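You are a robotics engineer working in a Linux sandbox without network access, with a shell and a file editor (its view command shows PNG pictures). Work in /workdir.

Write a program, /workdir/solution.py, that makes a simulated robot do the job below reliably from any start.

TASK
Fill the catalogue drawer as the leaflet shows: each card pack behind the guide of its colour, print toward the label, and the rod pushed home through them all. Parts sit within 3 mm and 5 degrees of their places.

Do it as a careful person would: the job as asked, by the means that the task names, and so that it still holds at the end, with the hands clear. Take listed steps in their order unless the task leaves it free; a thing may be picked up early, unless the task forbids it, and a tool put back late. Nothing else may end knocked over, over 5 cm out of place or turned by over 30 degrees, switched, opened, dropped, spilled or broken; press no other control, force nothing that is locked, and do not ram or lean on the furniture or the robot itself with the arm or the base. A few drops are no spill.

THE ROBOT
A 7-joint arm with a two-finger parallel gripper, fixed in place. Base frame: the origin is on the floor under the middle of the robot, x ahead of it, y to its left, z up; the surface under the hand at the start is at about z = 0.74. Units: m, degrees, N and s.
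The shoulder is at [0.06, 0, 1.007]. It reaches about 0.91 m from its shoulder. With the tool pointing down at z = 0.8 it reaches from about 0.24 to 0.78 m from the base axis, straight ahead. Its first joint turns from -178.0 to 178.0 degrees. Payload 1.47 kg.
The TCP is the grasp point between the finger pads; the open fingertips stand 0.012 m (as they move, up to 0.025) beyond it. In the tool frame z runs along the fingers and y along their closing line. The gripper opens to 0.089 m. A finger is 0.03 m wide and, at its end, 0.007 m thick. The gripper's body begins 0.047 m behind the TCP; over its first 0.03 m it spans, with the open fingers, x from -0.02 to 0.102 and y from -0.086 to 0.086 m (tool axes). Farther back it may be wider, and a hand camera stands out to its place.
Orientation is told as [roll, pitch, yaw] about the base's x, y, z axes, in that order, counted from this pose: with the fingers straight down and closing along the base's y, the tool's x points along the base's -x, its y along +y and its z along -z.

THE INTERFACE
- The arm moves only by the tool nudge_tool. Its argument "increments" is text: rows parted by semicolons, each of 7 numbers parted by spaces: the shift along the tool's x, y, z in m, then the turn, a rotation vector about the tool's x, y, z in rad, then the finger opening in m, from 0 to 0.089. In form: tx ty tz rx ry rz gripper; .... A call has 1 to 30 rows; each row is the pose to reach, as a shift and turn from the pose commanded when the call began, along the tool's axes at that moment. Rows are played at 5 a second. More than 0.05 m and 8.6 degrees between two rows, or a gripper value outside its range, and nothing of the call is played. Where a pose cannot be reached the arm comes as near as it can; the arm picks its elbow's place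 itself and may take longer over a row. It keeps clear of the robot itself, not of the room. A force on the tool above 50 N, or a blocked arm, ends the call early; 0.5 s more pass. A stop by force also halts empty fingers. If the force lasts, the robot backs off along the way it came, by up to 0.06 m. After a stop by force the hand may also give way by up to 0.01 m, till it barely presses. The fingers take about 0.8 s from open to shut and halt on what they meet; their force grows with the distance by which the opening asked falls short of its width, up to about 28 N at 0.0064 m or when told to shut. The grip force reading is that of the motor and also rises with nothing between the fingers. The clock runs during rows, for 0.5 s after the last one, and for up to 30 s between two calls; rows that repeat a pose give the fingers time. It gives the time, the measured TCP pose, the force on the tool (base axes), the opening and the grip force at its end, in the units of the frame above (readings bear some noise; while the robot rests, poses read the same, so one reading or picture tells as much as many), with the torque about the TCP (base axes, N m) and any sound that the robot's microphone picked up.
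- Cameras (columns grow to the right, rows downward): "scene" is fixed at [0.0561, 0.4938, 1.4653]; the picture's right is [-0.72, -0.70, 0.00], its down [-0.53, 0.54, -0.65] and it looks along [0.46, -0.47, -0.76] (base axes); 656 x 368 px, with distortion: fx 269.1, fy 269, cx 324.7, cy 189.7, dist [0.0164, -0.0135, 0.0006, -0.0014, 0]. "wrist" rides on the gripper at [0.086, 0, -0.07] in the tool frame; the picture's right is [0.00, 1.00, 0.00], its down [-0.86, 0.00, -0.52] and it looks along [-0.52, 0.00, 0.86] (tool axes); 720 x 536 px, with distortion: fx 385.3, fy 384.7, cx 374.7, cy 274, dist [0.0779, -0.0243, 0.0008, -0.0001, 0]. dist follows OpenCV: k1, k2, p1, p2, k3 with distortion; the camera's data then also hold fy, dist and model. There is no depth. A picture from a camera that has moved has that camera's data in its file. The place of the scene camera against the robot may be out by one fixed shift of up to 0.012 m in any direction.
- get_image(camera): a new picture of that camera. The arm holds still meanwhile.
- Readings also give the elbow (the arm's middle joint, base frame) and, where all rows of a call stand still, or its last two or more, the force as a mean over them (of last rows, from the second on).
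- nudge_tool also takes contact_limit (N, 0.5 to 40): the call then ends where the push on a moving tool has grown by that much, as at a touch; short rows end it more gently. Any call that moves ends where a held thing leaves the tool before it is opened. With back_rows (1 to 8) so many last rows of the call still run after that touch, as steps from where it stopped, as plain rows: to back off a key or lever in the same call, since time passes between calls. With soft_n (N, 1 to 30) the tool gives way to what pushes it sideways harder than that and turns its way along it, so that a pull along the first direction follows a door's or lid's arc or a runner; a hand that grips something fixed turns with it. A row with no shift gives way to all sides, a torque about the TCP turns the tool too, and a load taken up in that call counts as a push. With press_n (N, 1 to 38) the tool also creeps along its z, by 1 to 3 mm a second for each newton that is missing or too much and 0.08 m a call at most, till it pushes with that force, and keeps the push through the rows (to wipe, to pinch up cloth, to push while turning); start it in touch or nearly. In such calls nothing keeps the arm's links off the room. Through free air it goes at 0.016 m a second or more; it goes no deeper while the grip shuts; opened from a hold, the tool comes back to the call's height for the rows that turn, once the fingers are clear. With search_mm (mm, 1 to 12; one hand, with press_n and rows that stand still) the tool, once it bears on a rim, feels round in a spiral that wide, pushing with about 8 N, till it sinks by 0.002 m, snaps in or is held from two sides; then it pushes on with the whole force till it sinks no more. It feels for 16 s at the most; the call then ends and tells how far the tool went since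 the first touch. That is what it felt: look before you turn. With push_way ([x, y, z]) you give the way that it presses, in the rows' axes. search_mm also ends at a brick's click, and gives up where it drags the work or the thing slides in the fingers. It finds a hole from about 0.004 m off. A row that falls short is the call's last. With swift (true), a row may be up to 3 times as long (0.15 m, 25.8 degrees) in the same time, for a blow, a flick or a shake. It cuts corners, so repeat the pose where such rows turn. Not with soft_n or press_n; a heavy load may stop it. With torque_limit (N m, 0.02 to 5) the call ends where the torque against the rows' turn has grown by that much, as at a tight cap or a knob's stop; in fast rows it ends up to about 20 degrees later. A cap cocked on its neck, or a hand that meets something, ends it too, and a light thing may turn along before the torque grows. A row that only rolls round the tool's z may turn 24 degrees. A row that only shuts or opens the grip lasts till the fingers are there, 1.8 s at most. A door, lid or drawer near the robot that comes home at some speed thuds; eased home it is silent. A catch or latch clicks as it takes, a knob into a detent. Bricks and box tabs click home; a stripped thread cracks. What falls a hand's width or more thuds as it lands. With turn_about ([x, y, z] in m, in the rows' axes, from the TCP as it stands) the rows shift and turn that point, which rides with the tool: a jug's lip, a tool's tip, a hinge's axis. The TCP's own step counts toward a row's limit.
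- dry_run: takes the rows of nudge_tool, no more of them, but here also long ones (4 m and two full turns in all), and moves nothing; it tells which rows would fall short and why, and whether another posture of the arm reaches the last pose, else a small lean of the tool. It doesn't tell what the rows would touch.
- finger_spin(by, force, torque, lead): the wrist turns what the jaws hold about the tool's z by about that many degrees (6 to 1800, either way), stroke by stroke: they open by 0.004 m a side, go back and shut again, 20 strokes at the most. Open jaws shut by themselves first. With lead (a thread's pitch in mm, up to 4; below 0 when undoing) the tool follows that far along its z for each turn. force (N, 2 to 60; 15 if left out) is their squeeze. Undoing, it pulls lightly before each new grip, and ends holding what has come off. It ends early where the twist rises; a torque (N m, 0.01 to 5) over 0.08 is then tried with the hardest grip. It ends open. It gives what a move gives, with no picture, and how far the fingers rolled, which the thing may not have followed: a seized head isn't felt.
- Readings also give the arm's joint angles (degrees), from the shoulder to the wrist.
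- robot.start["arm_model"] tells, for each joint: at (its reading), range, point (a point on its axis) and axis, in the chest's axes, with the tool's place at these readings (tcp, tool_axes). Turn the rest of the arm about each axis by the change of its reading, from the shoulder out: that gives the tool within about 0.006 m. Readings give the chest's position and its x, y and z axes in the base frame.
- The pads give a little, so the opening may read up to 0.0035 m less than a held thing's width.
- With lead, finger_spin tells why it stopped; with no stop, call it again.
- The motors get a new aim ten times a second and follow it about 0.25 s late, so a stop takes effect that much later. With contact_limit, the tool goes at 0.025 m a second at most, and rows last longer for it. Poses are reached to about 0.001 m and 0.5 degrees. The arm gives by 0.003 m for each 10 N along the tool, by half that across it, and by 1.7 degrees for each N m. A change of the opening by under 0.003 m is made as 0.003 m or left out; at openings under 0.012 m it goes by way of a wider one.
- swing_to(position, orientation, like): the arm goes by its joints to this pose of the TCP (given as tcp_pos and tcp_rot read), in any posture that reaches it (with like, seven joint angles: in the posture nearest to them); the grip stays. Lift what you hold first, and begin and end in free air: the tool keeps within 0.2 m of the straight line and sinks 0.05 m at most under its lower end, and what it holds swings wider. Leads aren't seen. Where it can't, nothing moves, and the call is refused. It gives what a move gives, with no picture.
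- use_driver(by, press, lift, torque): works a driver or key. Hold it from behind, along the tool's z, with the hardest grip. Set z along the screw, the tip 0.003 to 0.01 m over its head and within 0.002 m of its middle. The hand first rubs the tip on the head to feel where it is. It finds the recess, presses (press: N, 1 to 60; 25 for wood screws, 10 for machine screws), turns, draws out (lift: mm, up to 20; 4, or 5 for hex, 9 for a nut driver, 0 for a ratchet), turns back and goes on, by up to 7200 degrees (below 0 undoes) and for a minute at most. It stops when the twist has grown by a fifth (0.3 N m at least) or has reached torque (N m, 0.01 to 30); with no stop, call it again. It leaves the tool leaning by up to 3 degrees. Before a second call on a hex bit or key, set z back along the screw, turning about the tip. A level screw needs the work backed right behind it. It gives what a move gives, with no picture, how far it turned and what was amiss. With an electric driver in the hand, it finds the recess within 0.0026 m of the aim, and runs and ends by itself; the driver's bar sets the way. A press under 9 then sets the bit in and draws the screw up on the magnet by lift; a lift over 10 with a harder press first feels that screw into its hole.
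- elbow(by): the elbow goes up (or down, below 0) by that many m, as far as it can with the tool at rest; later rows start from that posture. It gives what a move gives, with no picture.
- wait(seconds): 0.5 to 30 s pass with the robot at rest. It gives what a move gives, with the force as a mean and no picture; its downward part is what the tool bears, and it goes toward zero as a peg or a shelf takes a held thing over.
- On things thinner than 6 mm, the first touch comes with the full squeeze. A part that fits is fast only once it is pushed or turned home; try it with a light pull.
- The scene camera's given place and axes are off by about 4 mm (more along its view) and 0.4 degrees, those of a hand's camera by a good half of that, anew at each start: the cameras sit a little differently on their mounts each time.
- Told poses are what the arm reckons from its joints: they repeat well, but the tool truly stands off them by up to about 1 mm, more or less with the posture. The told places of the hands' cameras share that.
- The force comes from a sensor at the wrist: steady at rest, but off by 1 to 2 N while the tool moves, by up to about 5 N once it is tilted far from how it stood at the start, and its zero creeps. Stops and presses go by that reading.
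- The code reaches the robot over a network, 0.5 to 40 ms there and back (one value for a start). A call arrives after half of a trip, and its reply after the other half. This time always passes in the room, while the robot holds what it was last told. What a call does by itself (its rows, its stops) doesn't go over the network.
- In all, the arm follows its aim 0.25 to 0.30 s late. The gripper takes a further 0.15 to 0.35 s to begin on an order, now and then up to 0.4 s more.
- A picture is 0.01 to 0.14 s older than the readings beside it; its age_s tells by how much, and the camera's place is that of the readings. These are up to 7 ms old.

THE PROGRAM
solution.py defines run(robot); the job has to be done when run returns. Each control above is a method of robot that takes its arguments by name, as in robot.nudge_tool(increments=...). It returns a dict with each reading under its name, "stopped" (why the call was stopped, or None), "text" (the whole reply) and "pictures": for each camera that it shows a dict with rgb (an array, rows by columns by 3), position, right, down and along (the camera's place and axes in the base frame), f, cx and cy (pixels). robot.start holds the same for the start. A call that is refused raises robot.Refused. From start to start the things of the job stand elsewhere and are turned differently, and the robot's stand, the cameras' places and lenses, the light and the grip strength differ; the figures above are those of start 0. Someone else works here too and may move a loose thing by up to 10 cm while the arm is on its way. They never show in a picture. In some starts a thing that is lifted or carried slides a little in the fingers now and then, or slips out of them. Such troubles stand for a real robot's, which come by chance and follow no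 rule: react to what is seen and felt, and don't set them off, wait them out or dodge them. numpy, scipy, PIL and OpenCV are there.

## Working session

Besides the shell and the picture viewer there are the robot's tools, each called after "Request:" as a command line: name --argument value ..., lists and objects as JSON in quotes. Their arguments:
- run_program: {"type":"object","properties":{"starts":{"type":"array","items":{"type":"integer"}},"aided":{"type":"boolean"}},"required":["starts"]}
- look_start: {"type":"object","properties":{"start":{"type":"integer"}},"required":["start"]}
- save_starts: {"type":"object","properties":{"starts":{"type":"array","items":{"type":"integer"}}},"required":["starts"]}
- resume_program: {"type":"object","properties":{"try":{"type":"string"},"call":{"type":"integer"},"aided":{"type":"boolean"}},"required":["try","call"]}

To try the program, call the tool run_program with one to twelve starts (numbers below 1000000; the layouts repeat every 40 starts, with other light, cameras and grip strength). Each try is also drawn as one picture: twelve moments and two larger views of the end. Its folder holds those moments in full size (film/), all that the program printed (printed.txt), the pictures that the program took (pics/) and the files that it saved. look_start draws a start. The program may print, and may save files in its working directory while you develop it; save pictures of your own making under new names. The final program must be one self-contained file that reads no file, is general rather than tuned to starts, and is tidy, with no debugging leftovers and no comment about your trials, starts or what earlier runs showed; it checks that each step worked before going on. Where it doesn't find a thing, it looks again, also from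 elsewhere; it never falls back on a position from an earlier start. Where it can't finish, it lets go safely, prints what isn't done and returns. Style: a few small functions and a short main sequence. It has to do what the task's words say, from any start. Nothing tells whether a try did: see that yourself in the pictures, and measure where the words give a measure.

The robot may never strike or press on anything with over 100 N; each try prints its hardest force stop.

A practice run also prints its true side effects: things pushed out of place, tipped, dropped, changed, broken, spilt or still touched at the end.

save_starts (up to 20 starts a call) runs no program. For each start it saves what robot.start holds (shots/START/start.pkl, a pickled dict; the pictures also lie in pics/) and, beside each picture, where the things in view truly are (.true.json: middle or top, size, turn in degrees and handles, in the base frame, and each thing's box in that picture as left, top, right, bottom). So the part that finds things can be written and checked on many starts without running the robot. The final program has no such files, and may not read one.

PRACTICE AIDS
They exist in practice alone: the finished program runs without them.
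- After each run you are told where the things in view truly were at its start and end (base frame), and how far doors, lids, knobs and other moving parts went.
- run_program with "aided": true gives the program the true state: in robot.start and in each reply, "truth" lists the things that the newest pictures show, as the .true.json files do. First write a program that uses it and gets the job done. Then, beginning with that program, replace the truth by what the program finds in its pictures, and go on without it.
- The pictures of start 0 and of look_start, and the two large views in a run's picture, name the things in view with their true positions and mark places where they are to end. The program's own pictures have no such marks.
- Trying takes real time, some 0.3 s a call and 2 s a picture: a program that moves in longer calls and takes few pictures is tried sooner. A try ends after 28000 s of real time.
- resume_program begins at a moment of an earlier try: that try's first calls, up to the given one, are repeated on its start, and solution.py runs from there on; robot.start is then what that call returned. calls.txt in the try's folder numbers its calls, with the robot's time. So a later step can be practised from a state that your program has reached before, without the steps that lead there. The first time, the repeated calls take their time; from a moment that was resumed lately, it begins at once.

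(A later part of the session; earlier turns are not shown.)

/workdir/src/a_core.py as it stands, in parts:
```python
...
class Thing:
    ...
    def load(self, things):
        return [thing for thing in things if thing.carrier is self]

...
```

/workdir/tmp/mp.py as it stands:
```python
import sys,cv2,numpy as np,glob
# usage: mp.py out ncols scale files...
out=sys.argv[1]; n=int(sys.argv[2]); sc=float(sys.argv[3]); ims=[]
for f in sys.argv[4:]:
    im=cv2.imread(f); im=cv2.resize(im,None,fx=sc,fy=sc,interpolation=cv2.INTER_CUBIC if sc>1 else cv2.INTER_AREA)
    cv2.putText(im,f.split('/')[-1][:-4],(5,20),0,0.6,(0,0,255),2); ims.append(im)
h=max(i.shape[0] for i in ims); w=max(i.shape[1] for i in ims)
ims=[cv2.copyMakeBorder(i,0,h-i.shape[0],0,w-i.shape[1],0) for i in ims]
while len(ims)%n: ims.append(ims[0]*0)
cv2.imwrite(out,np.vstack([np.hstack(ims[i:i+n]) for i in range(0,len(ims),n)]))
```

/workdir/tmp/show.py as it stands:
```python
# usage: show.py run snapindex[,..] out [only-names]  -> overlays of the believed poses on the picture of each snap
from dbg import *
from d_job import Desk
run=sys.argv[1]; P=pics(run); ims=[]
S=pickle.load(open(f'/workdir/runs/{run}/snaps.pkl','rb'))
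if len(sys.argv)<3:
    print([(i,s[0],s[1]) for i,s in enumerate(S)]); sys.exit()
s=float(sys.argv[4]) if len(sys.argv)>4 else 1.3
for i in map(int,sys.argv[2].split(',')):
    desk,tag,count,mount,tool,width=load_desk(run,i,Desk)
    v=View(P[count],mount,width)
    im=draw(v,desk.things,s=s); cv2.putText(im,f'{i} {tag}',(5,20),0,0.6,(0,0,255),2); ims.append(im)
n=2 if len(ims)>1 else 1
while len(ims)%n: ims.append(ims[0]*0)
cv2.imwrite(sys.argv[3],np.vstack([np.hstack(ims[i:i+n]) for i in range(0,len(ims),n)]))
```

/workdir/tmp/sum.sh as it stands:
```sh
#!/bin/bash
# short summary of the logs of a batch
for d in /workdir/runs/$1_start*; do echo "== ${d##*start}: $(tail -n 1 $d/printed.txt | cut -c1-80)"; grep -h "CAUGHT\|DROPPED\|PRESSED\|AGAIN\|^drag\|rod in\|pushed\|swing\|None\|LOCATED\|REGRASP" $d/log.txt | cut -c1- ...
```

Request:
run_program --starts '[122,158,118,86,69,119,131,138,136,126]'

```text
start 122: the program ran to its end; ended at 336 s after 208 calls; force stops 0; side effects: cc pack5 is still touched; picture: runs/021_start122/film.png
truly, at the start (base frame, m): catalogue drawer middle [0.605, 0.014, 0.787], turned -105.0 degrees; guide card middle [0.553, -0.376, 0.793], turned -67.0 degrees; card pack middle [0.671, 0.374, 0.783], turned -105.0 degrees; guide card middle [0.595, -0.476, 0.793], turned -67.0 degrees; card pack middle [0.43, 0.447, 0.783], turned -83.0 degrees; guide card middle [0.511, -0.277, 0.793], turned -67.0 degrees; card pack middle [0.449, 0.28, 0.783], turned -83.0 degrees; guide card middle [0.567, -0.41, 0.793], turned -67.0 degrees; card pack middle [0.656, 0.32, 0.783], turned -105.0 degrees; guide card middle [0.525, -0.31, 0.793], turned -67.0 degrees; card pack middle [0.443, 0.335, 0.783],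 turned -83.0 degrees; guide card middle [0.581, -0.443, 0.793], turned -67.0 degrees; card pack middle [0.686, 0.428, 0.783], turned -105.0 degrees; guide card middle [0.539, -0.343, 0.793], turned -67.0 degrees; card pack middle [0.437, 0.391, 0.783], turned -83.0 degrees; follower block middle [0.642, 0.266, 0.785], turned -105.0 degrees
truly, at the end (base frame, m): catalogue drawer middle [0.605, 0.015, 0.787], turned -126.0 degrees; guide card middle [0.553, -0.376, 0.793], turned -67.0 degrees; card pack middle [0.671, 0.374, 0.783], turned -105.0 degrees; guide card middle [0.594, -0.475, 0.793], turned -67.0 degrees; card pack middle [0.43, 0.447, 0.783], turned -83.0 degrees; guide card middle [0.511, -0.276, 0.793], turned -67.0 degrees; card pack middle [0.449, 0.28, 0.783], turned -83.0 degrees; guide card middle [0.567, -0.409, 0.793], turned -67.0 degrees; card pack middle [0.656, 0.32, 0.783], turned -105.0 degrees; guide card middle [0.525, -0.309, 0.793], turned -67.0 degrees; card pack middle [0.443, 0.335, 0.783], turned -83.0 degrees; guide card middle [0.639, 0.063, 0.801], turned -126.0 degrees; card pack middle [0.647, 0.074, 0.886], turned -126.0 degrees; guide card middle [0.657, 0.088, 0.801], turned -126.0 degrees; card pack middle [0.666, 0.101, 0.791], turned -126.0 degrees; follower block middle [0.678, 0.118, 0.793], turned -125.0 degrees
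Not done: the purple pack does not go in

start 158: the program ran to its end; ended at 392 s after 231 calls; force stops 0; side effects: none; picture: runs/021_start158/film.png
truly, at the start (base frame, m): catalogue drawer middle [0.68, 0.012, 0.787], turned -83.0 degrees; guide card middle [0.529, -0.379, 0.793], turned -88.0 degrees; card pack middle [0.73, 0.349, 0.783], turned -89.0 degrees; guide card middle [0.533, -0.487, 0.793], turned -88.0 degrees; card pack middle [0.496, 0.351, 0.783], turned -93.0 degrees; guide card middle [0.524, -0.271, 0.793], turned -88.0 degrees; card pack middle [0.487, 0.183, 0.783], turned -93.0 degrees; guide card middle [0.53, -0.415, 0.793], turned -88.0 degrees; card pack middle [0.731, 0.293, 0.783], turned -89.0 degrees; guide card middle [0.526, -0.307, 0.793], turned -88.0 degrees; card pack middle [0.49, 0.239, 0.783], turned -93.0 degrees; guide card middle [0.531, -0.451, 0.793], turned -88.0 degrees; card pack middle [0.729, 0.405, 0.783], turned -89.0 degrees; guide card middle [0.527, -0.343, 0.793], turned -88.0 degrees; card pack middle [0.493, 0.295, 0.783], turned -93.0 degrees; follower block middle [0.732, 0.237, 0.785], turned -89.0 degrees
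truly, at the end (base frame, m): catalogue drawer middle [0.681, 0.012, 0.787], turned -83.0 degrees; guide card middle [0.528, -0.379, 0.793], turned -88.0 degrees; card pack middle [0.73, 0.349, 0.783], turned -89.0 degrees; guide card middle [0.533, -0.487, 0.793], turned -88.0 degrees; card pack middle [0.496, 0.351, 0.783], turned -93.0 degrees; guide card middle [0.524, -0.271, 0.793], turned -88.0 degrees; card pack middle [0.487, 0.183, 0.783], turned -93.0 degrees; guide card middle [0.675, -0.01, 0.814], turned -70.0 degrees; card pack middle [0.731, 0.293, 0.783], turned -89.0 degrees; guide card middle [0.678, 0.039, 0.801], turned -83.0 degrees; card pack middle [0.674, 0.055, 0.791], turned -83.0 degrees; guide card middle [0.673, 0.071, 0.801], turned -83.0 degrees; card pack middle [0.672, 0.088, 0.791], turned -82.0 degrees; guide card middle [0.67, 0.102, 0.801], turned -83.0 degrees; card pack middle [0.668, 0.117, 0.791], turned -83.0 degrees; follower block middle [0.666, 0.139, 0.793], turned -83.0 degrees
Not done: the blue guide could not be taken

start 118: the program ran to its end; ended at 597 s after 357 calls; force stops 0; side effects: none; picture: runs/021_start118/film.png
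truly, at the start (base frame, m): catalogue drawer middle [0.68, 0.012, 0.787], turned -83.0 degrees; guide card middle [0.529, -0.379, 0.793], turned -88.0 degrees; card pack middle [0.73, 0.349, 0.783], turned -89.0 degrees; guide card middle [0.533, -0.487, 0.793], turned -88.0 degrees; card pack middle [0.496, 0.351, 0.783], turned -93.0 degrees; guide card middle [0.524, -0.271, 0.793], turned -88.0 degrees; card pack middle [0.487, 0.183, 0.783], turned -93.0 degrees; guide card middle [0.53, -0.415, 0.793], turned -88.0 degrees; card pack middle [0.731, 0.293, 0.783], turned -89.0 degrees; guide card middle [0.526, -0.307, 0.793], turned -88.0 degrees; card pack middle [0.49, 0.239, 0.783], turned -93.0 degrees; guide card middle [0.531, -0.451, 0.793], turned -88.0 degrees; card pack middle [0.729, 0.405, 0.783], turned -89.0 degrees; guide card middle [0.527, -0.343, 0.793], turned -88.0 degrees; card pack middle [0.493, 0.295, 0.783], turned -93.0 degrees; follower block middle [0.732, 0.237, 0.785], turned -89.0 degrees
truly, at the end (base frame, m): catalogue drawer middle [0.681, 0.012, 0.787], turned -83.0 degrees; guide card middle [0.694, -0.088, 0.801], turned -83.0 degrees; card pack middle [0.691, -0.073, 0.816], turned -81.0 degrees; guide card middle [0.69, -0.057, 0.801], turned -83.0 degrees; card pack middle [0.687, -0.041, 0.791], turned -82.0 degrees; guide card middle [0.686, -0.025, 0.801], turned -83.0 degrees; card pack middle [0.683, -0.008, 0.791], turned -83.0 degrees; guide card middle [0.681, 0.007, 0.801], turned -83.0 degrees; card pack middle [0.68, 0.021, 0.791], turned -83.0 degrees; guide card middle [0.678, 0.038, 0.801], turned -83.0 degrees; card pack middle [0.674, 0.053, 0.791], turned -83.0 degrees; guide card middle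 [0.673, 0.07, 0.801], turned -83.0 degrees; card pack middle [0.67, 0.088, 0.791], turned -83.0 degrees; guide card middle [0.669, 0.102, 0.801], turned -83.0 degrees; card pack middle [0.668, 0.117, 0.791], turned -82.0 degrees; follower block middle [0.665, 0.137, 0.793], turned -82.0 degrees
Not done: the red pack is not in its place

start 86: the program ran to its end; ended at 688 s after 404 calls; force stops 0; side effects: none; picture: runs/021_start86/film.png
truly, at the start (base frame, m): catalogue drawer middle [0.45, 0.027, 0.787], turned -95.0 degrees; guide card middle [0.424, -0.317, 0.793], turned -72.0 degrees; card pack middle [0.577, 0.379, 0.783], turned -112.0 degrees; guide card middle [0.457, -0.42, 0.793], turned -72.0 degrees; card pack middle [0.282, 0.448, 0.783], turned -85.0 degrees; guide card middle [0.391, -0.214, 0.793], turned -72.0 degrees; card pack middle [0.297, 0.28, 0.783], turned -85.0 degrees; guide card middle [0.435, -0.352, 0.793], turned -72.0 degrees; card pack middle [0.555, 0.327, 0.783], turned -112.0 degrees; guide card middle [0.402, -0.249, 0.793], turned -72.0 degrees; card pack middle [0.292, 0.336, 0.783], turned -85.0 degrees; guide card middle [0.446, -0.386, 0.793], turned -72.0 degrees; card pack middle [0.598, 0.43, 0.783], turned -112.0 degrees; guide card middle [0.413, -0.283, 0.793], turned -72.0 degrees; card pack middle [0.287, 0.392, 0.783], turned -85.0 degrees; follower block middle [0.534, 0.275, 0.785], turned -112.0 degrees
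truly, at the end (base frame, m): catalogue drawer middle [0.451, 0.027, 0.787], turned -75.0 degrees; guide card middle [0.477, -0.072, 0.801], turned -75.0 degrees; card pack middle [0.473, -0.054, 0.791], turned -75.0 degrees; guide card middle [0.469, -0.041, 0.801], turned -75.0 degrees; card pack middle [0.464, -0.025, 0.791], turned -75.0 degrees; guide card middle [0.461, -0.009, 0.801], turned -75.0 degrees; card pack middle [0.457, 0.006, 0.791], turned -75.0 degrees; guide card middle [0.453, 0.022, 0.801], turned -75.0 degrees; card pack middle [0.449, 0.038, 0.791], turned -75.0 degrees; guide card middle [0.444, 0.053, 0.801], turned -75.0 degrees; card pack middle [0.439, 0.068, 0.791], turned -75.0 degrees; guide card middle [0.436, 0.084, 0.801], turned -75.0 degrees; card pack middle [0.433, 0.099, 0.791], turned -74.0 degrees; guide card middle [0.427, 0.114, 0.801], turned -75.0 degrees; card pack middle [0.424, 0.129, 0.791], turned -75.0 degrees; follower block middle [0.418, 0.15, 0.793], turned -75.0 degrees
Done.

start 69: the program ran to its end; ended at 623 s after 353 calls; force stops 0; side effects: cc pack1 is still touched; picture: runs/021_start69/film.png
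truly, at the start (base frame, m): catalogue drawer middle [0.478, 0.0, 0.787], turned 91.0 degrees; guide card middle [0.464, -0.34, 0.793], turned -92.0 degrees; card pack middle [0.565, 0.335, 0.783], turned -101.0 degrees; guide card middle [0.461, -0.448, 0.793], turned -92.0 degrees; card pack middle [0.346, 0.42, 0.783], turned -89.0 degrees; guide card middle [0.467, -0.232, 0.793], turned -92.0 degrees; card pack middle [0.348, 0.252, 0.783], turned -89.0 degrees; guide card middle [0.463, -0.376, 0.793], turned -92.0 degrees; card pack middle [0.554, 0.28, 0.783], turned -101.0 degrees; guide card middle [0.466, -0.268, 0.793], turned -92.0 degrees; card pack middle [0.347, 0.308, 0.783], turned -89.0 degrees; guide card middle [0.462, -0.412, 0.793], turned -92.0 degrees; card pack middle [0.576, 0.39, 0.783], turned -101.0 degrees; guide card middle [0.465, -0.304, 0.793], turned -92.0 degrees; card pack middle [0.346, 0.364, 0.783], turned -89.0 degrees; follower block middle [0.543, 0.225, 0.785], turned -101.0 degrees
truly, at the end (base frame, m): catalogue drawer middle [0.478, 0.0, 0.787], turned 91.0 degrees; guide card middle [0.464, -0.341, 0.793], turned -92.0 degrees; card pack middle [0.59, 0.341, 0.783], turned -100.0 degrees; guide card middle [0.476, 0.069, 0.801], turned 91.0 degrees; card pack middle [0.48, 0.054, 0.876], turned 91.0 degrees; guide card middle [0.477, 0.037, 0.801], turned 91.0 degrees; card pack middle [0.477, 0.02, 0.791], turned 91.0 degrees; guide card middle [0.477, 0.005, 0.801], turned 91.0 degrees; card pack middle [0.477, -0.011, 0.791], turned 91.0 degrees; guide card middle [0.478, -0.027, 0.801], turned 91.0 degrees; card pack middle [0.48, -0.043, 0.791], turned 92.0 degrees; guide card middle [0.479, -0.059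, 0.801], turned 91.0 degrees; card pack middle [0.48, -0.075, 0.791], turned 92.0 degrees; guide card middle [0.48, -0.091, 0.801], turned 91.0 degrees; card pack middle [0.481, -0.107, 0.791], turned 92.0 degrees; follower block middle [0.48, -0.127, 0.793], turned 91.0 degrees
Not done: the green pack does not go in

start 119: the program ran to its end; ended at 685 s after 402 calls; force stops 0; side effects: none; picture: runs/021_start119/film.png
truly, at the start (base frame, m): catalogue drawer middle [0.576, -0.043, 0.787], turned -90.0 degrees; guide card middle [0.574, -0.352, 0.793], turned -94.0 degrees; card pack middle [0.642, 0.324, 0.783], turned -82.0 degrees; guide card middle [0.568, -0.46, 0.793], turned -94.0 degrees; card pack middle [0.44, 0.389, 0.783], turned -86.0 degrees; guide card middle [0.581, -0.244, 0.793], turned -94.0 degrees; card pack middle [0.451, 0.221, 0.783], turned -86.0 degrees; guide card middle [0.572, -0.388, 0.793], turned -94.0 degrees; card pack middle [0.65, 0.268, 0.783], turned -82.0 degrees; guide card middle [0.579, -0.28, 0.793], turned -94.0 degrees; card pack middle [0.447, 0.277, 0.783], turned -86.0 degrees; guide card middle [0.57, -0.424, 0.793], turned -94.0 degrees; card pack middle [0.634, 0.379, 0.783], turned -82.0 degrees; guide card middle [0.577, -0.316, 0.793], turned -94.0 degrees; card pack middle [0.443, 0.333, 0.783], turned -86.0 degrees; follower block middle [0.658, 0.213, 0.785], turned -82.0 degrees
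truly, at the end (base frame, m): catalogue drawer middle [0.606, -0.041, 0.787], turned -68.0 degrees; guide card middle [0.644, -0.135, 0.801], turned -68.0 degrees; card pack middle [0.639, -0.119, 0.791], turned -68.0 degrees; guide card middle [0.632, -0.106, 0.801], turned -68.0 degrees; card pack middle [0.626, -0.091, 0.791], turned -68.0 degrees; guide card middle [0.621, -0.076, 0.801], turned -68.0 degrees; card pack middle [0.615, -0.06, 0.791], turned -67.0 degrees; guide card middle [0.608, -0.046, 0.801], turned -68.0 degrees; card pack middle [0.603, -0.032, 0.791], turned -68.0 degrees; guide card middle [0.595, -0.016, 0.801], turned -68.0 degrees; card pack middle [0.589, -0.002, 0.791], turned -68.0 degrees; guide card middle [0.584, 0.013, 0.801], turned -68.0 degrees; card pack middle [0.577, 0.027, 0.791], turned -67.0 degrees; guide card middle [0.572, 0.043, 0.801], turned -68.0 degrees; card pack middle [0.567, 0.057, 0.791], turned -66.0 degrees; follower block middle [0.558, 0.076, 0.793], turned -68.0 degrees
Done.

start 131: the program ran to its end; ended at 990 s after 516 calls; force stops 0; side effects: none; picture: runs/021_start131/film.png
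truly, at the start (base frame, m): catalogue drawer middle [0.566, -0.162, 0.787], turned -88.0 degrees; guide card middle [0.535, -0.518, 0.793], turned -71.0 degrees; card pack middle [0.623, 0.201, 0.783], turned -78.0 degrees; guide card middle [0.571, -0.62, 0.793], turned -71.0 degrees; card pack middle [0.381, 0.256, 0.783], turned -87.0 degrees; guide card middle [0.5, -0.416, 0.793], turned -71.0 degrees; card pack middle [0.391, 0.088, 0.783], turned -87.0 degrees; guide card middle [0.547, -0.552, 0.793], turned -71.0 degrees; card pack middle [0.635, 0.146, 0.783], turned -78.0 degrees; guide card middle [0.512, -0.45, 0.793], turned -71.0 degrees; card pack middle [0.387, 0.144, 0.783], turned -87.0 degrees; guide card middle [0.559, -0.586, 0.793], turned -71.0 degrees; card pack middle [0.612, 0.256, 0.783], turned -78.0 degrees; guide card middle [0.523, -0.484, 0.793], turned -71.0 degrees; card pack middle [0.384, 0.2, 0.783], turned -87.0 degrees; follower block middle [0.646, 0.091, 0.785], turned -78.0 degrees
truly, at the end (base frame, m): catalogue drawer middle [0.567, -0.162, 0.787], turned -77.0 degrees; guide card middle [0.591, -0.26, 0.801], turned -76.0 degrees; card pack middle [0.588, -0.245, 0.791], turned -77.0 degrees; guide card middle [0.584, -0.23, 0.801], turned -77.0 degrees; card pack middle [0.579, -0.215, 0.791], turned -76.0 degrees; guide card middle [0.577, -0.198, 0.801], turned -77.0 degrees; card pack middle [0.572, -0.184, 0.791], turned -77.0 degrees; guide card middle [0.569, -0.167, 0.801], turned -77.0 degrees; card pack middle [0.565, -0.152, 0.791], turned -76.0 degrees; guide card middle [0.561, -0.136, 0.801], turned -77.0 degrees; card pack middle [0.556, -0.119, 0.791], turned -76.0 degrees; guide card middle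 [0.554, -0.104, 0.801], turned -77.0 degrees; card pack middle [0.542, -0.059, 0.791], turned -76.0 degrees; follower block middle [0.538, -0.038, 0.793], turned -77.0 degrees; card rod middle [0.568, -0.163, 0.763], turned -77.0 degrees; leaflet middle [0.801, -0.238, 0.873], turned -87.0 degrees
Done.

start 138: the program ran to its end; ended at 899 s after 449 calls; force stops 0; side effects: none; picture: runs/021_start138/film.png
truly, at the start (base frame, m): catalogue drawer middle [0.624, -0.064, 0.787], turned 79.0 degrees; guide card middle [0.564, -0.443, 0.793], turned -81.0 degrees; card pack middle [0.686, 0.267, 0.783], turned -98.0 degrees; guide card middle [0.58, -0.55, 0.793], turned -81.0 degrees; card pack middle [0.425, 0.323, 0.783], turned -91.0 degrees; guide card middle [0.548, -0.336, 0.793], turned -81.0 degrees; card pack middle [0.422, 0.155, 0.783], turned -91.0 degrees; guide card middle [0.569, -0.479, 0.793], turned -81.0 degrees; card pack middle [0.678, 0.211, 0.783], turned -98.0 degrees; guide card middle [0.553, -0.372, 0.793], turned -81.0 degrees; card pack middle [0.423, 0.211, 0.783], turned -91.0 degrees; guide card middle [0.574, -0.514, 0.793], turned -81.0 degrees; card pack middle [0.694, 0.322, 0.783], turned -98.0 degrees; guide card middle [0.558, -0.408, 0.793], turned -81.0 degrees; card pack middle [0.424, 0.267, 0.783], turned -91.0 degrees; follower block middle [0.67, 0.156, 0.785], turned -98.0 degrees
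truly, at the end (base frame, m): catalogue drawer middle [0.615, -0.063, 0.787], turned 102.0 degrees; guide card middle [0.593, 0.037, 0.801], turned 102.0 degrees; card pack middle [0.596, 0.02, 0.791], turned 102.0 degrees; guide card middle [0.6, 0.005, 0.801], turned 102.0 degrees; card pack middle [0.604, -0.01, 0.791], turned 103.0 degrees; guide card middle [0.607, -0.026, 0.801], turned 103.0 degrees; card pack middle [0.611, -0.041, 0.791], turned 103.0 degrees; guide card middle [0.613, -0.057, 0.801], turned 102.0 degrees; card pack middle [0.616, -0.072, 0.791], turned 102.0 degrees; guide card middle [0.621, -0.089, 0.801], turned 102.0 degrees; card pack middle [0.624, -0.106, 0.791], turned 102.0 degrees; guide card middle [0.627, -0.12, 0.801], turned 102.0 degrees; card pack middle [0.631, -0.136, 0.791], turned 103.0 degrees; guide card middle [0.635, -0.151, 0.801], turned 102.0 degrees; card pack middle [0.638, -0.167, 0.791], turned 102.0 degrees; follower block middle [0.642, -0.187, 0.793], turned 102.0 degrees
Done.

start 136: the program ran to its end; ended at 372 s after 208 calls; force stops 0; side effects: none; picture: runs/021_start136/film.png
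truly, at the start (base frame, m): catalogue drawer middle [0.678, -0.093, 0.787], turned -65.0 degrees; guide card middle [0.548, -0.42, 0.793], turned -60.0 degrees; card pack middle [0.718, 0.273, 0.783], turned -108.0 degrees; guide card middle [0.602, -0.514, 0.793], turned -60.0 degrees; card pack middle [0.475, 0.297, 0.783], turned -81.0 degrees; guide card middle [0.494, -0.327, 0.793], turned -60.0 degrees; card pack middle [0.501, 0.131, 0.783], turned -81.0 degrees; guide card middle [0.566, -0.452, 0.793], turned -60.0 degrees; card pack middle [0.701, 0.22, 0.783], turned -108.0 degrees; guide card middle [0.512, -0.358, 0.793], turned -60.0 degrees; card pack middle [0.493, 0.186, 0.783], turned -81.0 degrees; guide card middle [0.584, -0.483, 0.793], turned -60.0 degrees; card pack middle [0.735, 0.327, 0.783], turned -108.0 degrees; guide card middle [0.53, -0.389, 0.793], turned -60.0 degrees; card pack middle [0.484, 0.242, 0.783], turned -81.0 degrees; follower block middle [0.683, 0.167, 0.785], turned -108.0 degrees
truly, at the end (base frame, m): catalogue drawer middle [0.677, -0.093, 0.787], turned -79.0 degrees; guide card middle [0.55, -0.419, 0.793], turned -66.0 degrees; card pack middle [0.718, 0.273, 0.783], turned -108.0 degrees; guide card middle [0.595, -0.518, 0.793], turned -66.0 degrees; card pack middle [0.475, 0.297, 0.783], turned -81.0 degrees; guide card middle [0.506, -0.321, 0.793], turned -66.0 degrees; card pack middle [0.501, 0.131, 0.783], turned -81.0 degrees; guide card middle [0.565, -0.452, 0.793], turned -66.0 degrees; card pack middle [0.701, 0.22, 0.783], turned -108.0 degrees; guide card middle [0.522, -0.355, 0.793], turned -66.0 degrees; card pack middle [0.493, 0.186, 0.783], turned -81.0 degrees; guide card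 middle [0.666, -0.036, 0.801], turned -79.0 degrees; card pack middle [0.663, -0.02, 0.815], turned -79.0 degrees; guide card middle [0.66, -0.005, 0.801], turned -79.0 degrees; card pack middle [0.658, 0.011, 0.791], turned -80.0 degrees; follower block middle [0.653, 0.03, 0.793], turned -79.0 degrees
Not done: the purple pack is not in its place

start 126: the program ran to its end; ended at 766 s after 450 calls; force stops 0; side effects: none; picture: runs/021_start126/film.png
truly, at the start (base frame, m): catalogue drawer middle [0.45, 0.027, 0.787], turned -95.0 degrees; guide card middle [0.424, -0.317, 0.793], turned -72.0 degrees; card pack middle [0.577, 0.379, 0.783], turned -112.0 degrees; guide card middle [0.457, -0.42, 0.793], turned -72.0 degrees; card pack middle [0.282, 0.448, 0.783], turned -85.0 degrees; guide card middle [0.391, -0.214, 0.793], turned -72.0 degrees; card pack middle [0.297, 0.28, 0.783], turned -85.0 degrees; guide card middle [0.435, -0.352, 0.793], turned -72.0 degrees; card pack middle [0.555, 0.327, 0.783], turned -112.0 degrees; guide card middle [0.402, -0.249, 0.793], turned -72.0 degrees; card pack middle [0.292, 0.336, 0.783], turned -85.0 degrees; guide card middle [0.446, -0.386, 0.793], turned -72.0 degrees; card pack middle [0.598, 0.43, 0.783], turned -112.0 degrees; guide card middle [0.413, -0.283, 0.793], turned -72.0 degrees; card pack middle [0.287, 0.392, 0.783], turned -85.0 degrees; follower block middle [0.534, 0.275, 0.785], turned -112.0 degrees
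truly, at the end (base frame, m): catalogue drawer middle [0.451, 0.028, 0.787], turned -75.0 degrees; guide card middle [0.478, -0.07, 0.801], turned -75.0 degrees; card pack middle [0.473, -0.052, 0.791], turned -75.0 degrees; guide card middle [0.469, -0.04, 0.801], turned -75.0 degrees; card pack middle [0.463, -0.023, 0.791], turned -75.0 degrees; guide card middle [0.461, -0.009, 0.801], turned -75.0 degrees; card pack middle [0.456, 0.008, 0.791], turned -74.0 degrees; guide card middle [0.453, 0.023, 0.801], turned -75.0 degrees; card pack middle [0.449, 0.039, 0.791], turned -75.0 degrees; guide card middle [0.444, 0.054, 0.801], turned -75.0 degrees; card pack middle [0.439, 0.069, 0.791], turned -75.0 degrees; guide card middle [0.436, 0.085, 0.801], turned -75.0 degrees; card pack middle [0.431, 0.1, 0.791], turned -75.0 degrees; guide card middle [0.427, 0.115, 0.801], turned -75.0 degrees; card pack middle [0.423, 0.13, 0.791], turned -74.0 degrees; follower block middle [0.418, 0.15, 0.793], turned -75.0 degrees
Done.
```

```bash
cd /workdir; sed -i 's/\\|swing//' tmp/sum.sh; tmp/sum.sh 021 130 30; for s in 122 69; do echo == $s; tail -n 45 runs/021_start$s/log.txt | grep -v swing | cut -c1-130; done
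```

```text
== 118: Not done: the red pack is not in its place
CAUGHT green guide
PRESSED red pack [46.7 11.6 46.9]
== 119: Done.
drag drawer drawer [-0.  29.9] 22 [180.   0.  -0.]
AGAIN drawer 0.82 [0.8 0.4] -0.1
drag drawer drawer [-1.9 -1. ] 0 [180.   0.  -0.]
AGAIN drawer 0.84 [-0.4  0.4] 0.2
CAUGHT red guide
   rod in [-23.7  -0.3  24. ] [0.2, 0.1, -0.4] [0.02, 0.01, 0.0]
   pushed 273.2 [2.4, -2.3, -0.2]
== 122: Not done: the purple pack does not go in
drag drawer drawer [-0.2 -0. ] -20 [180.   0. 180.]
AGAIN drawer 0.77 [-0.2 -0.4] -0.1
DROPPED stopped in row 4:  [655.4 401.8 949.2] 257.4 chest axes: [[
CAUGHT purple pack
CAUGHT purple pack
CAUGHT purple pack
CAUGHT purple pack
CAUGHT purple pack
CAUGHT purple pack
CAUGHT purple pack
== 126: Done.
drag drawer drawer [-0.2  0.2] 20 [180.   0. 180.]
AGAIN drawer 0.77 [-0.  0.] 0.1
CAUGHT orange pack
CAUGHT orange pack
CAUGHT orange pack
CAUGHT orange pack
CAUGHT red guide
CAUGHT red guide
   rod in [-24.4   0.4  23.6] [0.3, 0.4, -1.2] [-0.06, 0.01, 0.02]
   pushed 272.2 [0.7, -0.3, -0.1]
== 131: Done.
drag drawer drawer [ 0.1 -0.1] 12 [180.   0.  -0.]
AGAIN drawer 0.79 [0.3 0.4] 0.0
drag guide stand yellow guide [10.   9.9] -16 [-180.    0.  -90.]
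AGAIN guide stand 0.75 [-0.3 -4.5] 2.2
drag guide stand yellow guide [1.  8.6] -4 [-180.    0.  -90.]
AGAIN guide stand 0.73 [-0.6 -6.6] 2.3
drag guide stand yellow guide [1.1 8.6] -2 [-180.    0.  -90.]
AGAIN guide stand 0.72 [-0.9 -4.9] 2.1
CAUGHT purple guide
CAUGHT purple guide
CAUGHT purple guide
CAUGHT purple guide
CAUGHT orange guide
CAUGHT blue guide
AGAIN guide stand 0.67 [-0.1 -0.4] 0.3
   rod in [-23.5  -0.2  23.8] [-1.9, -1.9, -1.3] [0.12, -0.06, 0.17]
   pushed 273.9 [-0.8, -2.2, -0.6]
== 136: Not done: the purple pack is not in its place
drag drawer drawer [ 0.3 -0.5] -14 [180.   0.  -0.]
AGAIN drawer 0.76 [ 0.2 -0.4] 0.1
drag guide stand yellow guide [ 0.2 -0.5] -6 [-180.    0.  -90.]
AGAIN guide stand 0.73 [-0.1 -0.5] 1.5
drag guide stand yellow guide [-0.2  1.3] -3 [-180.    0.  -90.]
AGAIN guide stand 0.74 [-0.1 -2.7] 1.6
drag guide stand yellow guide [0.5 5. ] -2 [-180.    0.  -90.]
AGAIN guide stand 0.75 [-0.1 -4.8] 1.7
PRESSED purple pack [47.8 12.2 47.7]
== 138: Done.
drag drawer drawer [-0.3 10.1] 24 [180.   0.  -0.]
AGAIN drawer 0.79 [-1.  -0.9] -0.4
drag guide stand yellow guide [30.4 29.8] -22 [-180.    0.  -90.]
AGAIN guide stand 0.75 [-0.1 -5. ] 2.2
drag guide stand yellow guide [1.2 9.9] -4 [-180.    0.  -90.]
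AGAIN guide stand 0.73 [ 0.3 -5.7] 2.2
AGAIN guide stand 0.7 [-0.1 -0.1] 0.0
CAUGHT yellow guide
CAUGHT green guide
   rod in [-24.1   0.7  24.4] [-0.5, -0.5, -0.4] [0.07, -0.05, 0.0]
   pushed 272.4 [-1.8, 2.1, 0.7]
== 158: Not done: the blue guide could not be taken
DROPPED stopped in row 15: [682.6   5.6 948.7] 325.0 chest axes: [[
== 69: Not done: the green pack does not go in
drag pack stand follower [ 10.3 -30.2] 0 [-180.    0.  -90.]
AGAIN pack stand 0.86 [0.3 6.1] 1.9
CAUGHT green pack
CAUGHT green pack
CAUGHT green pack
CAUGHT green pack
CAUGHT green pack
CAUGHT green pack
CAUGHT green pack
== 86: Done.
drag drawer drawer [-0.   0.1] 20 [180.   0. 180.]
AGAIN drawer 0.75 [0.7 0.5] -0.1
CAUGHT purple pack
CAUGHT green pack
   rod in [-24.3  -0.3  23.8] [0.1, -0.3, -0.9] [0.05, 0.04, -0.01]
   pushed 272.3 [0.0, -0.9, 0.4]
== 122
   placed 0.7 [-0.4 -0.2  0.5] [-0.  -0.1 -0.1]
purple pack grip [  0. -20.  49.] [180. -20.  90.] lift 52 t 241.0
   pack stand 0.98 [-0.2  0.2] 0.0
   part 1.0
   gripped 24.0 28.2 [-1.0, -0.6, -0.1]
DROPPED stopped in row 4:  [655.4 401.8 949.2] 257.4 chest axes: [[
purple pack grip [  0. -20.  49.] [180. -20.  90.] lift 52 t 262.8
   pack stand 0.9 [-0.   0.2] 0.0
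   part 0.57
   gripped 24.0 28.4 [-1.4, -0.7, 0.8]
   drawer 0.88 [0.1 0. ] -0.1
   hand 0.77 [ -0.1 -12.4   6.7] [-6.5 -0.  -0.2]
  stop row 12: the force on th [-0.2 -1.  -7.1] [-1.0, 0.4, -0.8]
   down [-1.1 -0.3 59.6] [ 0.   0.2 -0. ] [-1.0, 0.4, -0.8]
CAUGHT purple pack
   drawer 0.87 [ 0.1 -0.1] 0.0
   hand 0.77 [ 0.1 -0.2  0.7] [ 0.  0. -0.]
  stop row 12: the force on th [-0.5 -0.  -7.3] [-1.3, -0.2, 0.2]
   down [-0.2  0.3 59.8] [-0.1 -0.1 -0.1] [-1.3, -0.2, 0.2]
CAUGHT purple pack
   drawer 0.87 [0. 0.] -0.0
   hand 0.77 [ 0.  -0.1  0.1] [-0.2  0.  -0. ]
  stop row 12: the force on th [ 0.7  0.7 -7.7] [-1.0, -0.1, 0.4]
   down [ 0.5  0.1 60.3] [ 0.2  0.4 -0. ] [-1.0, -0.1, 0.4]
CAUGHT purple pack
   drawer 0.87 [0.  0.1] 0.0
   hand 0.77 [-0.1  0.   0.2] [-0.  0.  0.]
  stop row 12: the force on th [-0.6 -0.6 -8.2] [-1.7, -0.3, 0.3]
   down [-0.4 -0.2 60.6] [-0.3 -0.4 -0.1] [-1.7, -0.3, 0.3]
CAUGHT purple pack
   drawer 0.91 [0.3 0.1] -0.0
   hand 0.77 [ 0.1 -0.2  0.1] [-0.  0.  0.]
  stop row 13: the force on th [ 0.4  0.4 -7.9] [-0.5, -0.6, -0.1]
   down [ 0.1  0.2 60.5] [0.3 0.3 0.2] [-0.5, -0.6, -0.1]
CAUGHT purple pack
   drawer 0.88 [-0.3 -0.2] 0.0
   hand 0.75 [-0.  -0.  -0.2] [-0.1  0.   0. ]
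  stop row 13: the force on th [-0.  -0.7 -8. ] [-1.3, -0.2, 0.4]
   down [-0.5 -0.6 60.5] [-0.2 -0.1  0.2] [-1.3, -0.2, 0.4]
CAUGHT purple pack
   drawer 0.82 [-0.1  0.1] 0.1
   hand 0.75 [0.1 0.2 0. ] [-0.  0.  0.]
  stop row 12: the force on th [ 0.1  0.8 -7.9] [-0.7, -0.6, 0.5]
   down [ 1.2  0.2 60.3] [-0.2 -0.4 -0.3] [-0.7, -0.6, 0.5]
CAUGHT purple pack
== 69
  stop row 6: the force on the [-3.9 -0.1 -0.6] [0.7, -0.2, -0.2]
   corner True [ 0.4  0.3 50.4] [-5.  -0.3 -0.2] [0.7, -0.2, -0.2]
   down [-0.   1.   1.4] [0.1 0.  0. ] [1.7, 0.5, 1.3]
   drawer 0.77 [-0.1  0.4] -0.2
   placed 0.81 [ 0.2 -0.2  0.4] [ 0.  0. -0.]
green pack grip [  0. -44.  49.] [180.   0. -90.] lift 28 t 546.1
   pack stand 1.0 [0.3 0.4] 0.0
   part 0.92
   gripped 24.1 24.6 [0.0, -0.3, 0.8]
   drawer 0.79 [ 0.  -0.1] 0.3
   hand 0.43 [-0.2 -1.3 -0.7] [ 5.4  0.  -0.1]
  stop row 10: the force on th [ -0.8   0.5 -39.9] [-0.7, -0.7, 0.7]
   down [-0.4 -0.7 68.5] [ 0.1  0.  -0.2] [-0.7, -0.7, 0.7]
CAUGHT green pack
   drawer 0.79 [0.2 0.2] -0.0
   hand 0.46 [  0.  -11.3  -6. ] [-11.9   0.    0.1]
  stop row 10: the force on th [  0.3  -0.3 -39.6] [-0.7, -0.4, 0.7]
   down [ 0.   0.1 68. ] [-0.1  0.   0.4] [-0.7, -0.4, 0.7]
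CAUGHT green pack
   drawer 0.8 [-0.  -0.2] 0.0
   hand 0.44 [ 0.  -1.5 -0.8] [ 5.5  0.  -0. ]
  stop row 10: the force on th [  0.2  -0.9 -39.9] [-0.2, -0.3, 0.3]
   down [ 1.   0.1 68.3] [-0.1  0.  -0.2] [-0.2, -0.3, 0.3]
CAUGHT green pack
   drawer 0.79 [-0.2  0.4] -0.0
   hand 0.45 [  0.  -11.9  -6.4] [-12.3  -0.   -0.1]
  stop row 10: the force on th [ -0.3   0.6 -39.6] [-0.6, -0.5, 1.0]
   down [-0.5 -0.5 68. ] [-0.1  0.  -0.1] [-0.6, -0.5, 1.0]
CAUGHT green pack
   drawer 0.8 [ 0.  -0.3] 0.1
   hand 0.38 [ -0.1 -15.6  -5.6] [-12.6  -0.   -0.1]
  stop row 10: the force on th [ -0.3   0.3 -39.7] [-0.3, -0.3, 0.6]
   down [-0.2 -0.4 68.1] [-0.1  0.  -0.2] [-0.3, -0.3, 0.6]
CAUGHT green pack
   drawer 0.78 [-0.3 -0.4] -0.1
   hand 0.43 [ -0.4 -16.2  -5.1] [-13.   -0.   -0.2]
  stop row 10: the force on th [  0.    0.1 -39.7] [-0.2, -0.4, 0.4]
   down [-0.5  0.4 68.4] [0.3 0.1 0.4] [-0.2, -0.4, 0.4]
CAUGHT green pack
   drawer 0.79 [0.5 0.3] 0.0
   hand 0.44 [-0.1 -1.5 -0.7] [ 5.3  0.  -0. ]
  stop row 10: the force on th [  0.6  -1.  -39.6] [-0.2, -0.7, 0.4]
   down [ 1.   0.4 68. ] [-0.1  0.1 -0.1] [-0.2, -0.7, 0.4]
CAUGHT green pack
```

```bash
cd /workdir/tmp && python show.py 021_start158 | tail -c 200; python show.py 021_start69 | tail -c 330;  grep -h "pack grip" ../runs/021_start118/log.txt ../runs/021_start136/log.txt; python - <<'E'
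import pickle,glob,subprocess
def f(run,tag,k,nth=0):
    S=pickle.load(open(f'/workdir/runs/{run}/snaps.pkl','rb')); c=[s[1] for s in S if s[0]==tag][nth]
    return sorted(glob.glob(f'/workdir/runs/{run}/pics/*_wrist.png'))[c+k]
fs=[f('021_start158','dropped',k) for k in (1,2,3)]+[f('021_start69','green pack',0,1),f('021_start122','purple pack',0,2),f('021_start118','red pack',0,2)]
subprocess.run(['python','mp.py','a.png','3','0.8']+fs)
E
```

```text
orange pack', 36), (22, 'blue guide', 37), (23, 'dropped', 37), (24, 'looked', 40), (25, 'blue guide', 41), (26, 'blue guide', 42), (27, 'blue guide', 43), (28, 'blue guide', 44), (29, 'failed', 44)]
, (39, 'green pack', 55), (40, 'caught', 56), (41, 'green pack', 57), (42, 'caught', 58), (43, 'green pack', 59), (44, 'caught', 60), (45, 'green pack', 61), (46, 'caught', 62), (47, 'green pack', 63), (48, 'caught', 64), (49, 'green pack', 65), (50, 'caught', 66), (51, 'green pack', 67), (52, 'caught', 68), (53, 'failed', 68)]
white pack grip [ 0.  0. 49.] [180.   0.  90.] lift 31 t 156.3
purple pack grip [  0. -20.  49.] [180. -20.  90.] lift 52 t 218.9
orange pack grip [  0. -44.  49.] [180.   0.  90.] lift 28 t 280.6
blue pack grip [ 0. 44. 49.] [180. -20.  90.] lift 35 t 341.4
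yellow pack grip [ 0.  0. 49.] [180.   0.  90.] lift 28 t 401.7
green pack grip [  0. -44.  49.] [180.   0.  90.] lift 28 t 487.1
red pack grip [ 0.  0. 49.] [180. -15.  90.] lift 51 t 547.4
white pack grip [ 0.  0. 49.] [180.   0.  90.] lift 31 t 265.2
purple pack grip [ 0.  0. 49.] [180. -20.  90.] lift 35 t 325.4
```

View /workdir/tmp/a.png

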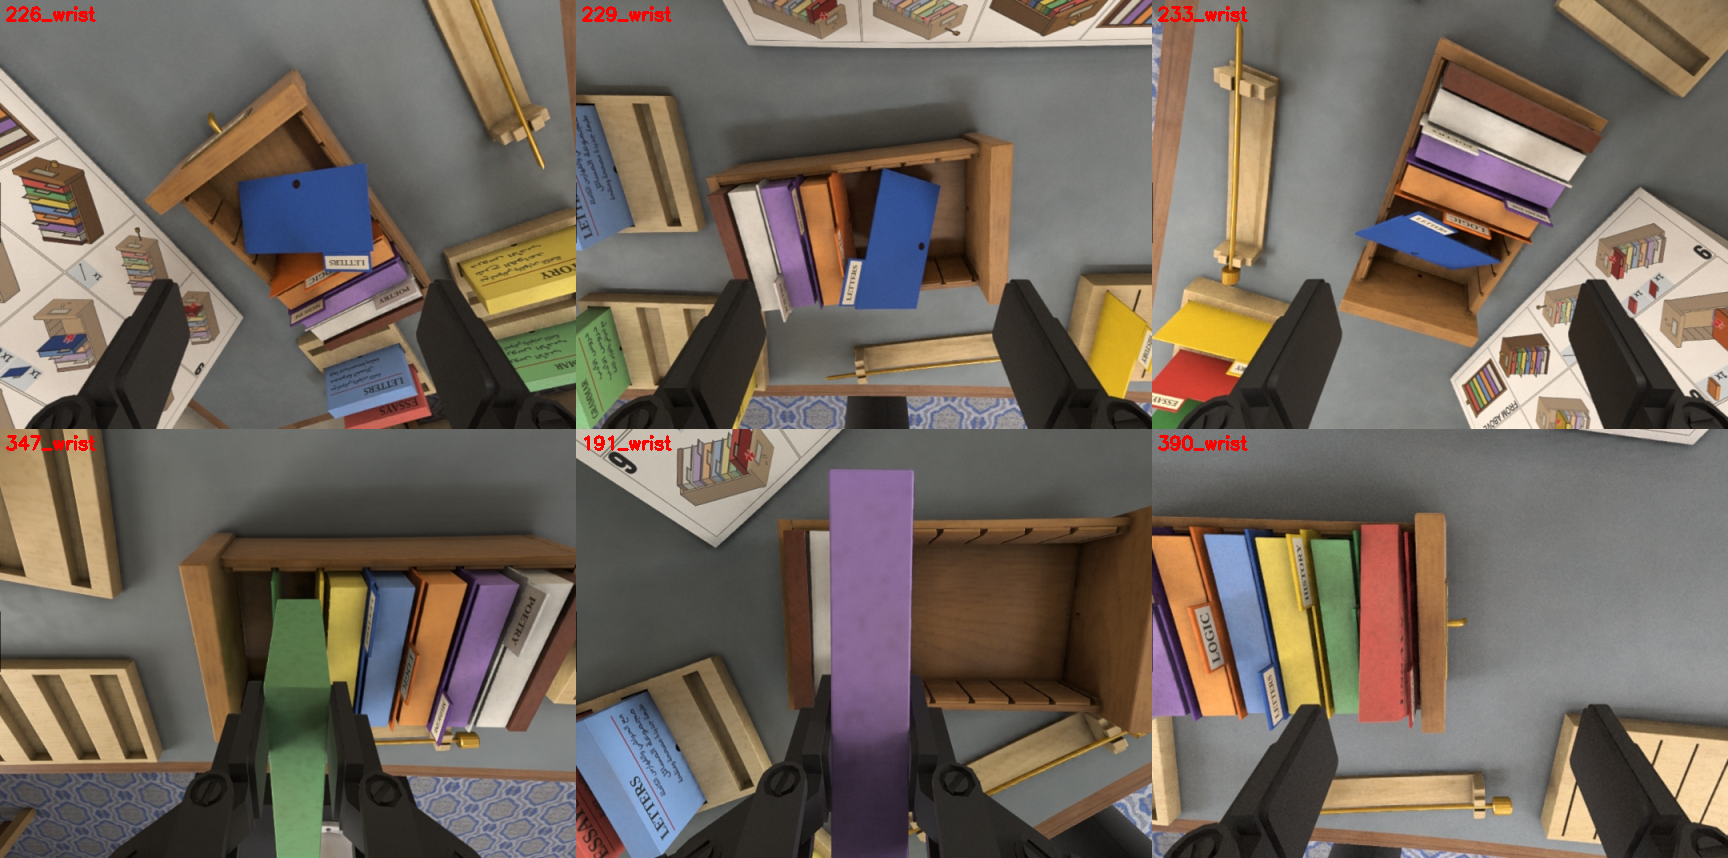

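```bash
cd /workdir && grep -A14 "purple pack grip" runs/021_start136/log.txt | cut -c1-120; grep -A12 "orange pack grip" runs/021_start126/log.txt | cut -c1-120; grep -A22 "purple guide grip" runs/021_start131/log.txt | cut -c1-120; for d in runs/021*; do awk '/ grip /{n=$1" "$2; g=$0} /placed/{ if (n ~ /pack/) {split(g,a,"lift"); split(a[2],b," "); print b[1], $0}}' $d/log.txt; done | sort -n | cut -c1-70 | column -c 200
```

```text
purple pack grip [ 0.  0. 49.] [180. -20.  90.] lift 35 t 325.4
   pack stand 0.93 [-0.4  0.1] 0.1
   part 1.0
   gripped 24.1 27.7 [-0.5, -0.7, -0.1]
   drawer 0.84 [-0.   0.1] -0.1
   hand 0.87 [ 0.5 10.3 -4.2] [ 7.6 -0.   0.2]
   down [-0.   0.3 37.5] [-0.5 -0.2  0.1] [0.5, -0.3, 2.5]
   drawer 0.67 [-0.1 -0.1] 0.1
   placed 0.1 [ 0.2 -0.1  0.1] [0.  0.  0.3]
  stop row 7: the force on the [ -0.3   0.7 -50.8] [-0.4, -0.1, 0.9]
  stop row 19: the force on th [ -0.8  -0.2 -15.2] [0.7, -0.3, 1.1]
  stop row 7: the force on the [  0.7   0.1 -50.7] [0.1, -0.2, 0.1]
PRESSED purple pack [47.8 12.2 47.7]
orange pack grip [  0. -44.  49.] [180.   0.  90.] lift 28 t 324.8
  swing True [23.4, -19.1, 34.3, 135.6, 12.4, 60.9, 44.9] [ 60.2 -14.3   0.  134.9   0.1  59.4  55.2]
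   pack stand 0.9 [0.2 0. ] -0.0
   part 1.0
   gripped 23.9 28.0 [-0.7, -0.3, 0.6]
  swing True [40.7, -27.0, -28.0, 142.6, -14.0, 62.6, 7.0] [  9.6 -22.2   0.  141.7  -0.   60.6  -5.3]
   drawer 0.85 [-0.2 -0. ] 0.2
   hand 0.68 [ 0.1 -4.3 -3.9] [-3.9  0.   0. ]
  stop row 15: the force on th [  0.    0.1 -22.9] [0.0, 0.0, 0.4]
   down [ 0.6 -0.  51.4] [-0.  -0.3 -0.2] [0.0, 0.0, 0.4]
CAUGHT orange pack
   drawer 0.84 [ 0.2 -0.1] 0.0
   hand 0.68 [ 0.2 -4.4 -4. ] [-4.  0.  0.]
purple guide grip [  0. -20.  47.] [180. -20.  90.] lift 0 t 366.4
   guide stand 0.61 [0.5 1.6] -0.1
   part 0.96
   gripped 2.0 24.2 [0.2, -0.5, -0.4]
   drawer 0.84 [-0.2  0.1] -0.0
   hand 0.82 [-0.  0.  0.] [-0.  0.  0.]
  stop row 8: the force on the [-0.4 -0.  -7.2] [0.1, -0.2, 0.7]
   corner False [-0.1 -0.6 57.2] [-4.6  0.1  0. ] [0.1, -0.2, 0.7]
   down [-0.1 -0.6 57.2] [-4.6  0.1  0. ] [0.1, -0.2, 0.7]
CAUGHT purple guide
  stop row 22: the force on th [ -0.1   0.4 -13.7] [0.4, -0.4, -0.2]
   squared [ 0.6  0.  -0.3] [0.4, -0.4, -0.2]
   drawer 0.83 [ 0.  -0.4] 0.0
   hand 0.86 [ 0.3 -0.   0. ] [-0.  0.  0.]
  stop row 19: the force on th [11.   2.7  0.1] [-0.2, -0.5, -0.9]
   felt 2.4 [-0.2, -0.5, -0.9]
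  stop row 4: the force on the [ 5.7  1.7 -0.6] [0.1, -0.3, -0.7]
   corner True [ 0.5 -2.2 50.3] [-5.4 -0.1 -0. ] [0.1, -0.3, -0.7]
  stop row 6: the force on the [ -5.6  -1.1 -14.5] [0.0, -0.3, -0.2]
   down [ 0.2 -0.4 47.7] [-3.5  0.1 -0.2] [0.0, -0.3, -0.2]
CAUGHT purple guide
  stop row 21: the force on th [ -0.5  -0.9 -13.7] [0.2, -0.5, 0.4]
   squared [-0.8  1.6  0.1] [0.2, -0.5, 0.4]bash: column: command not found
```

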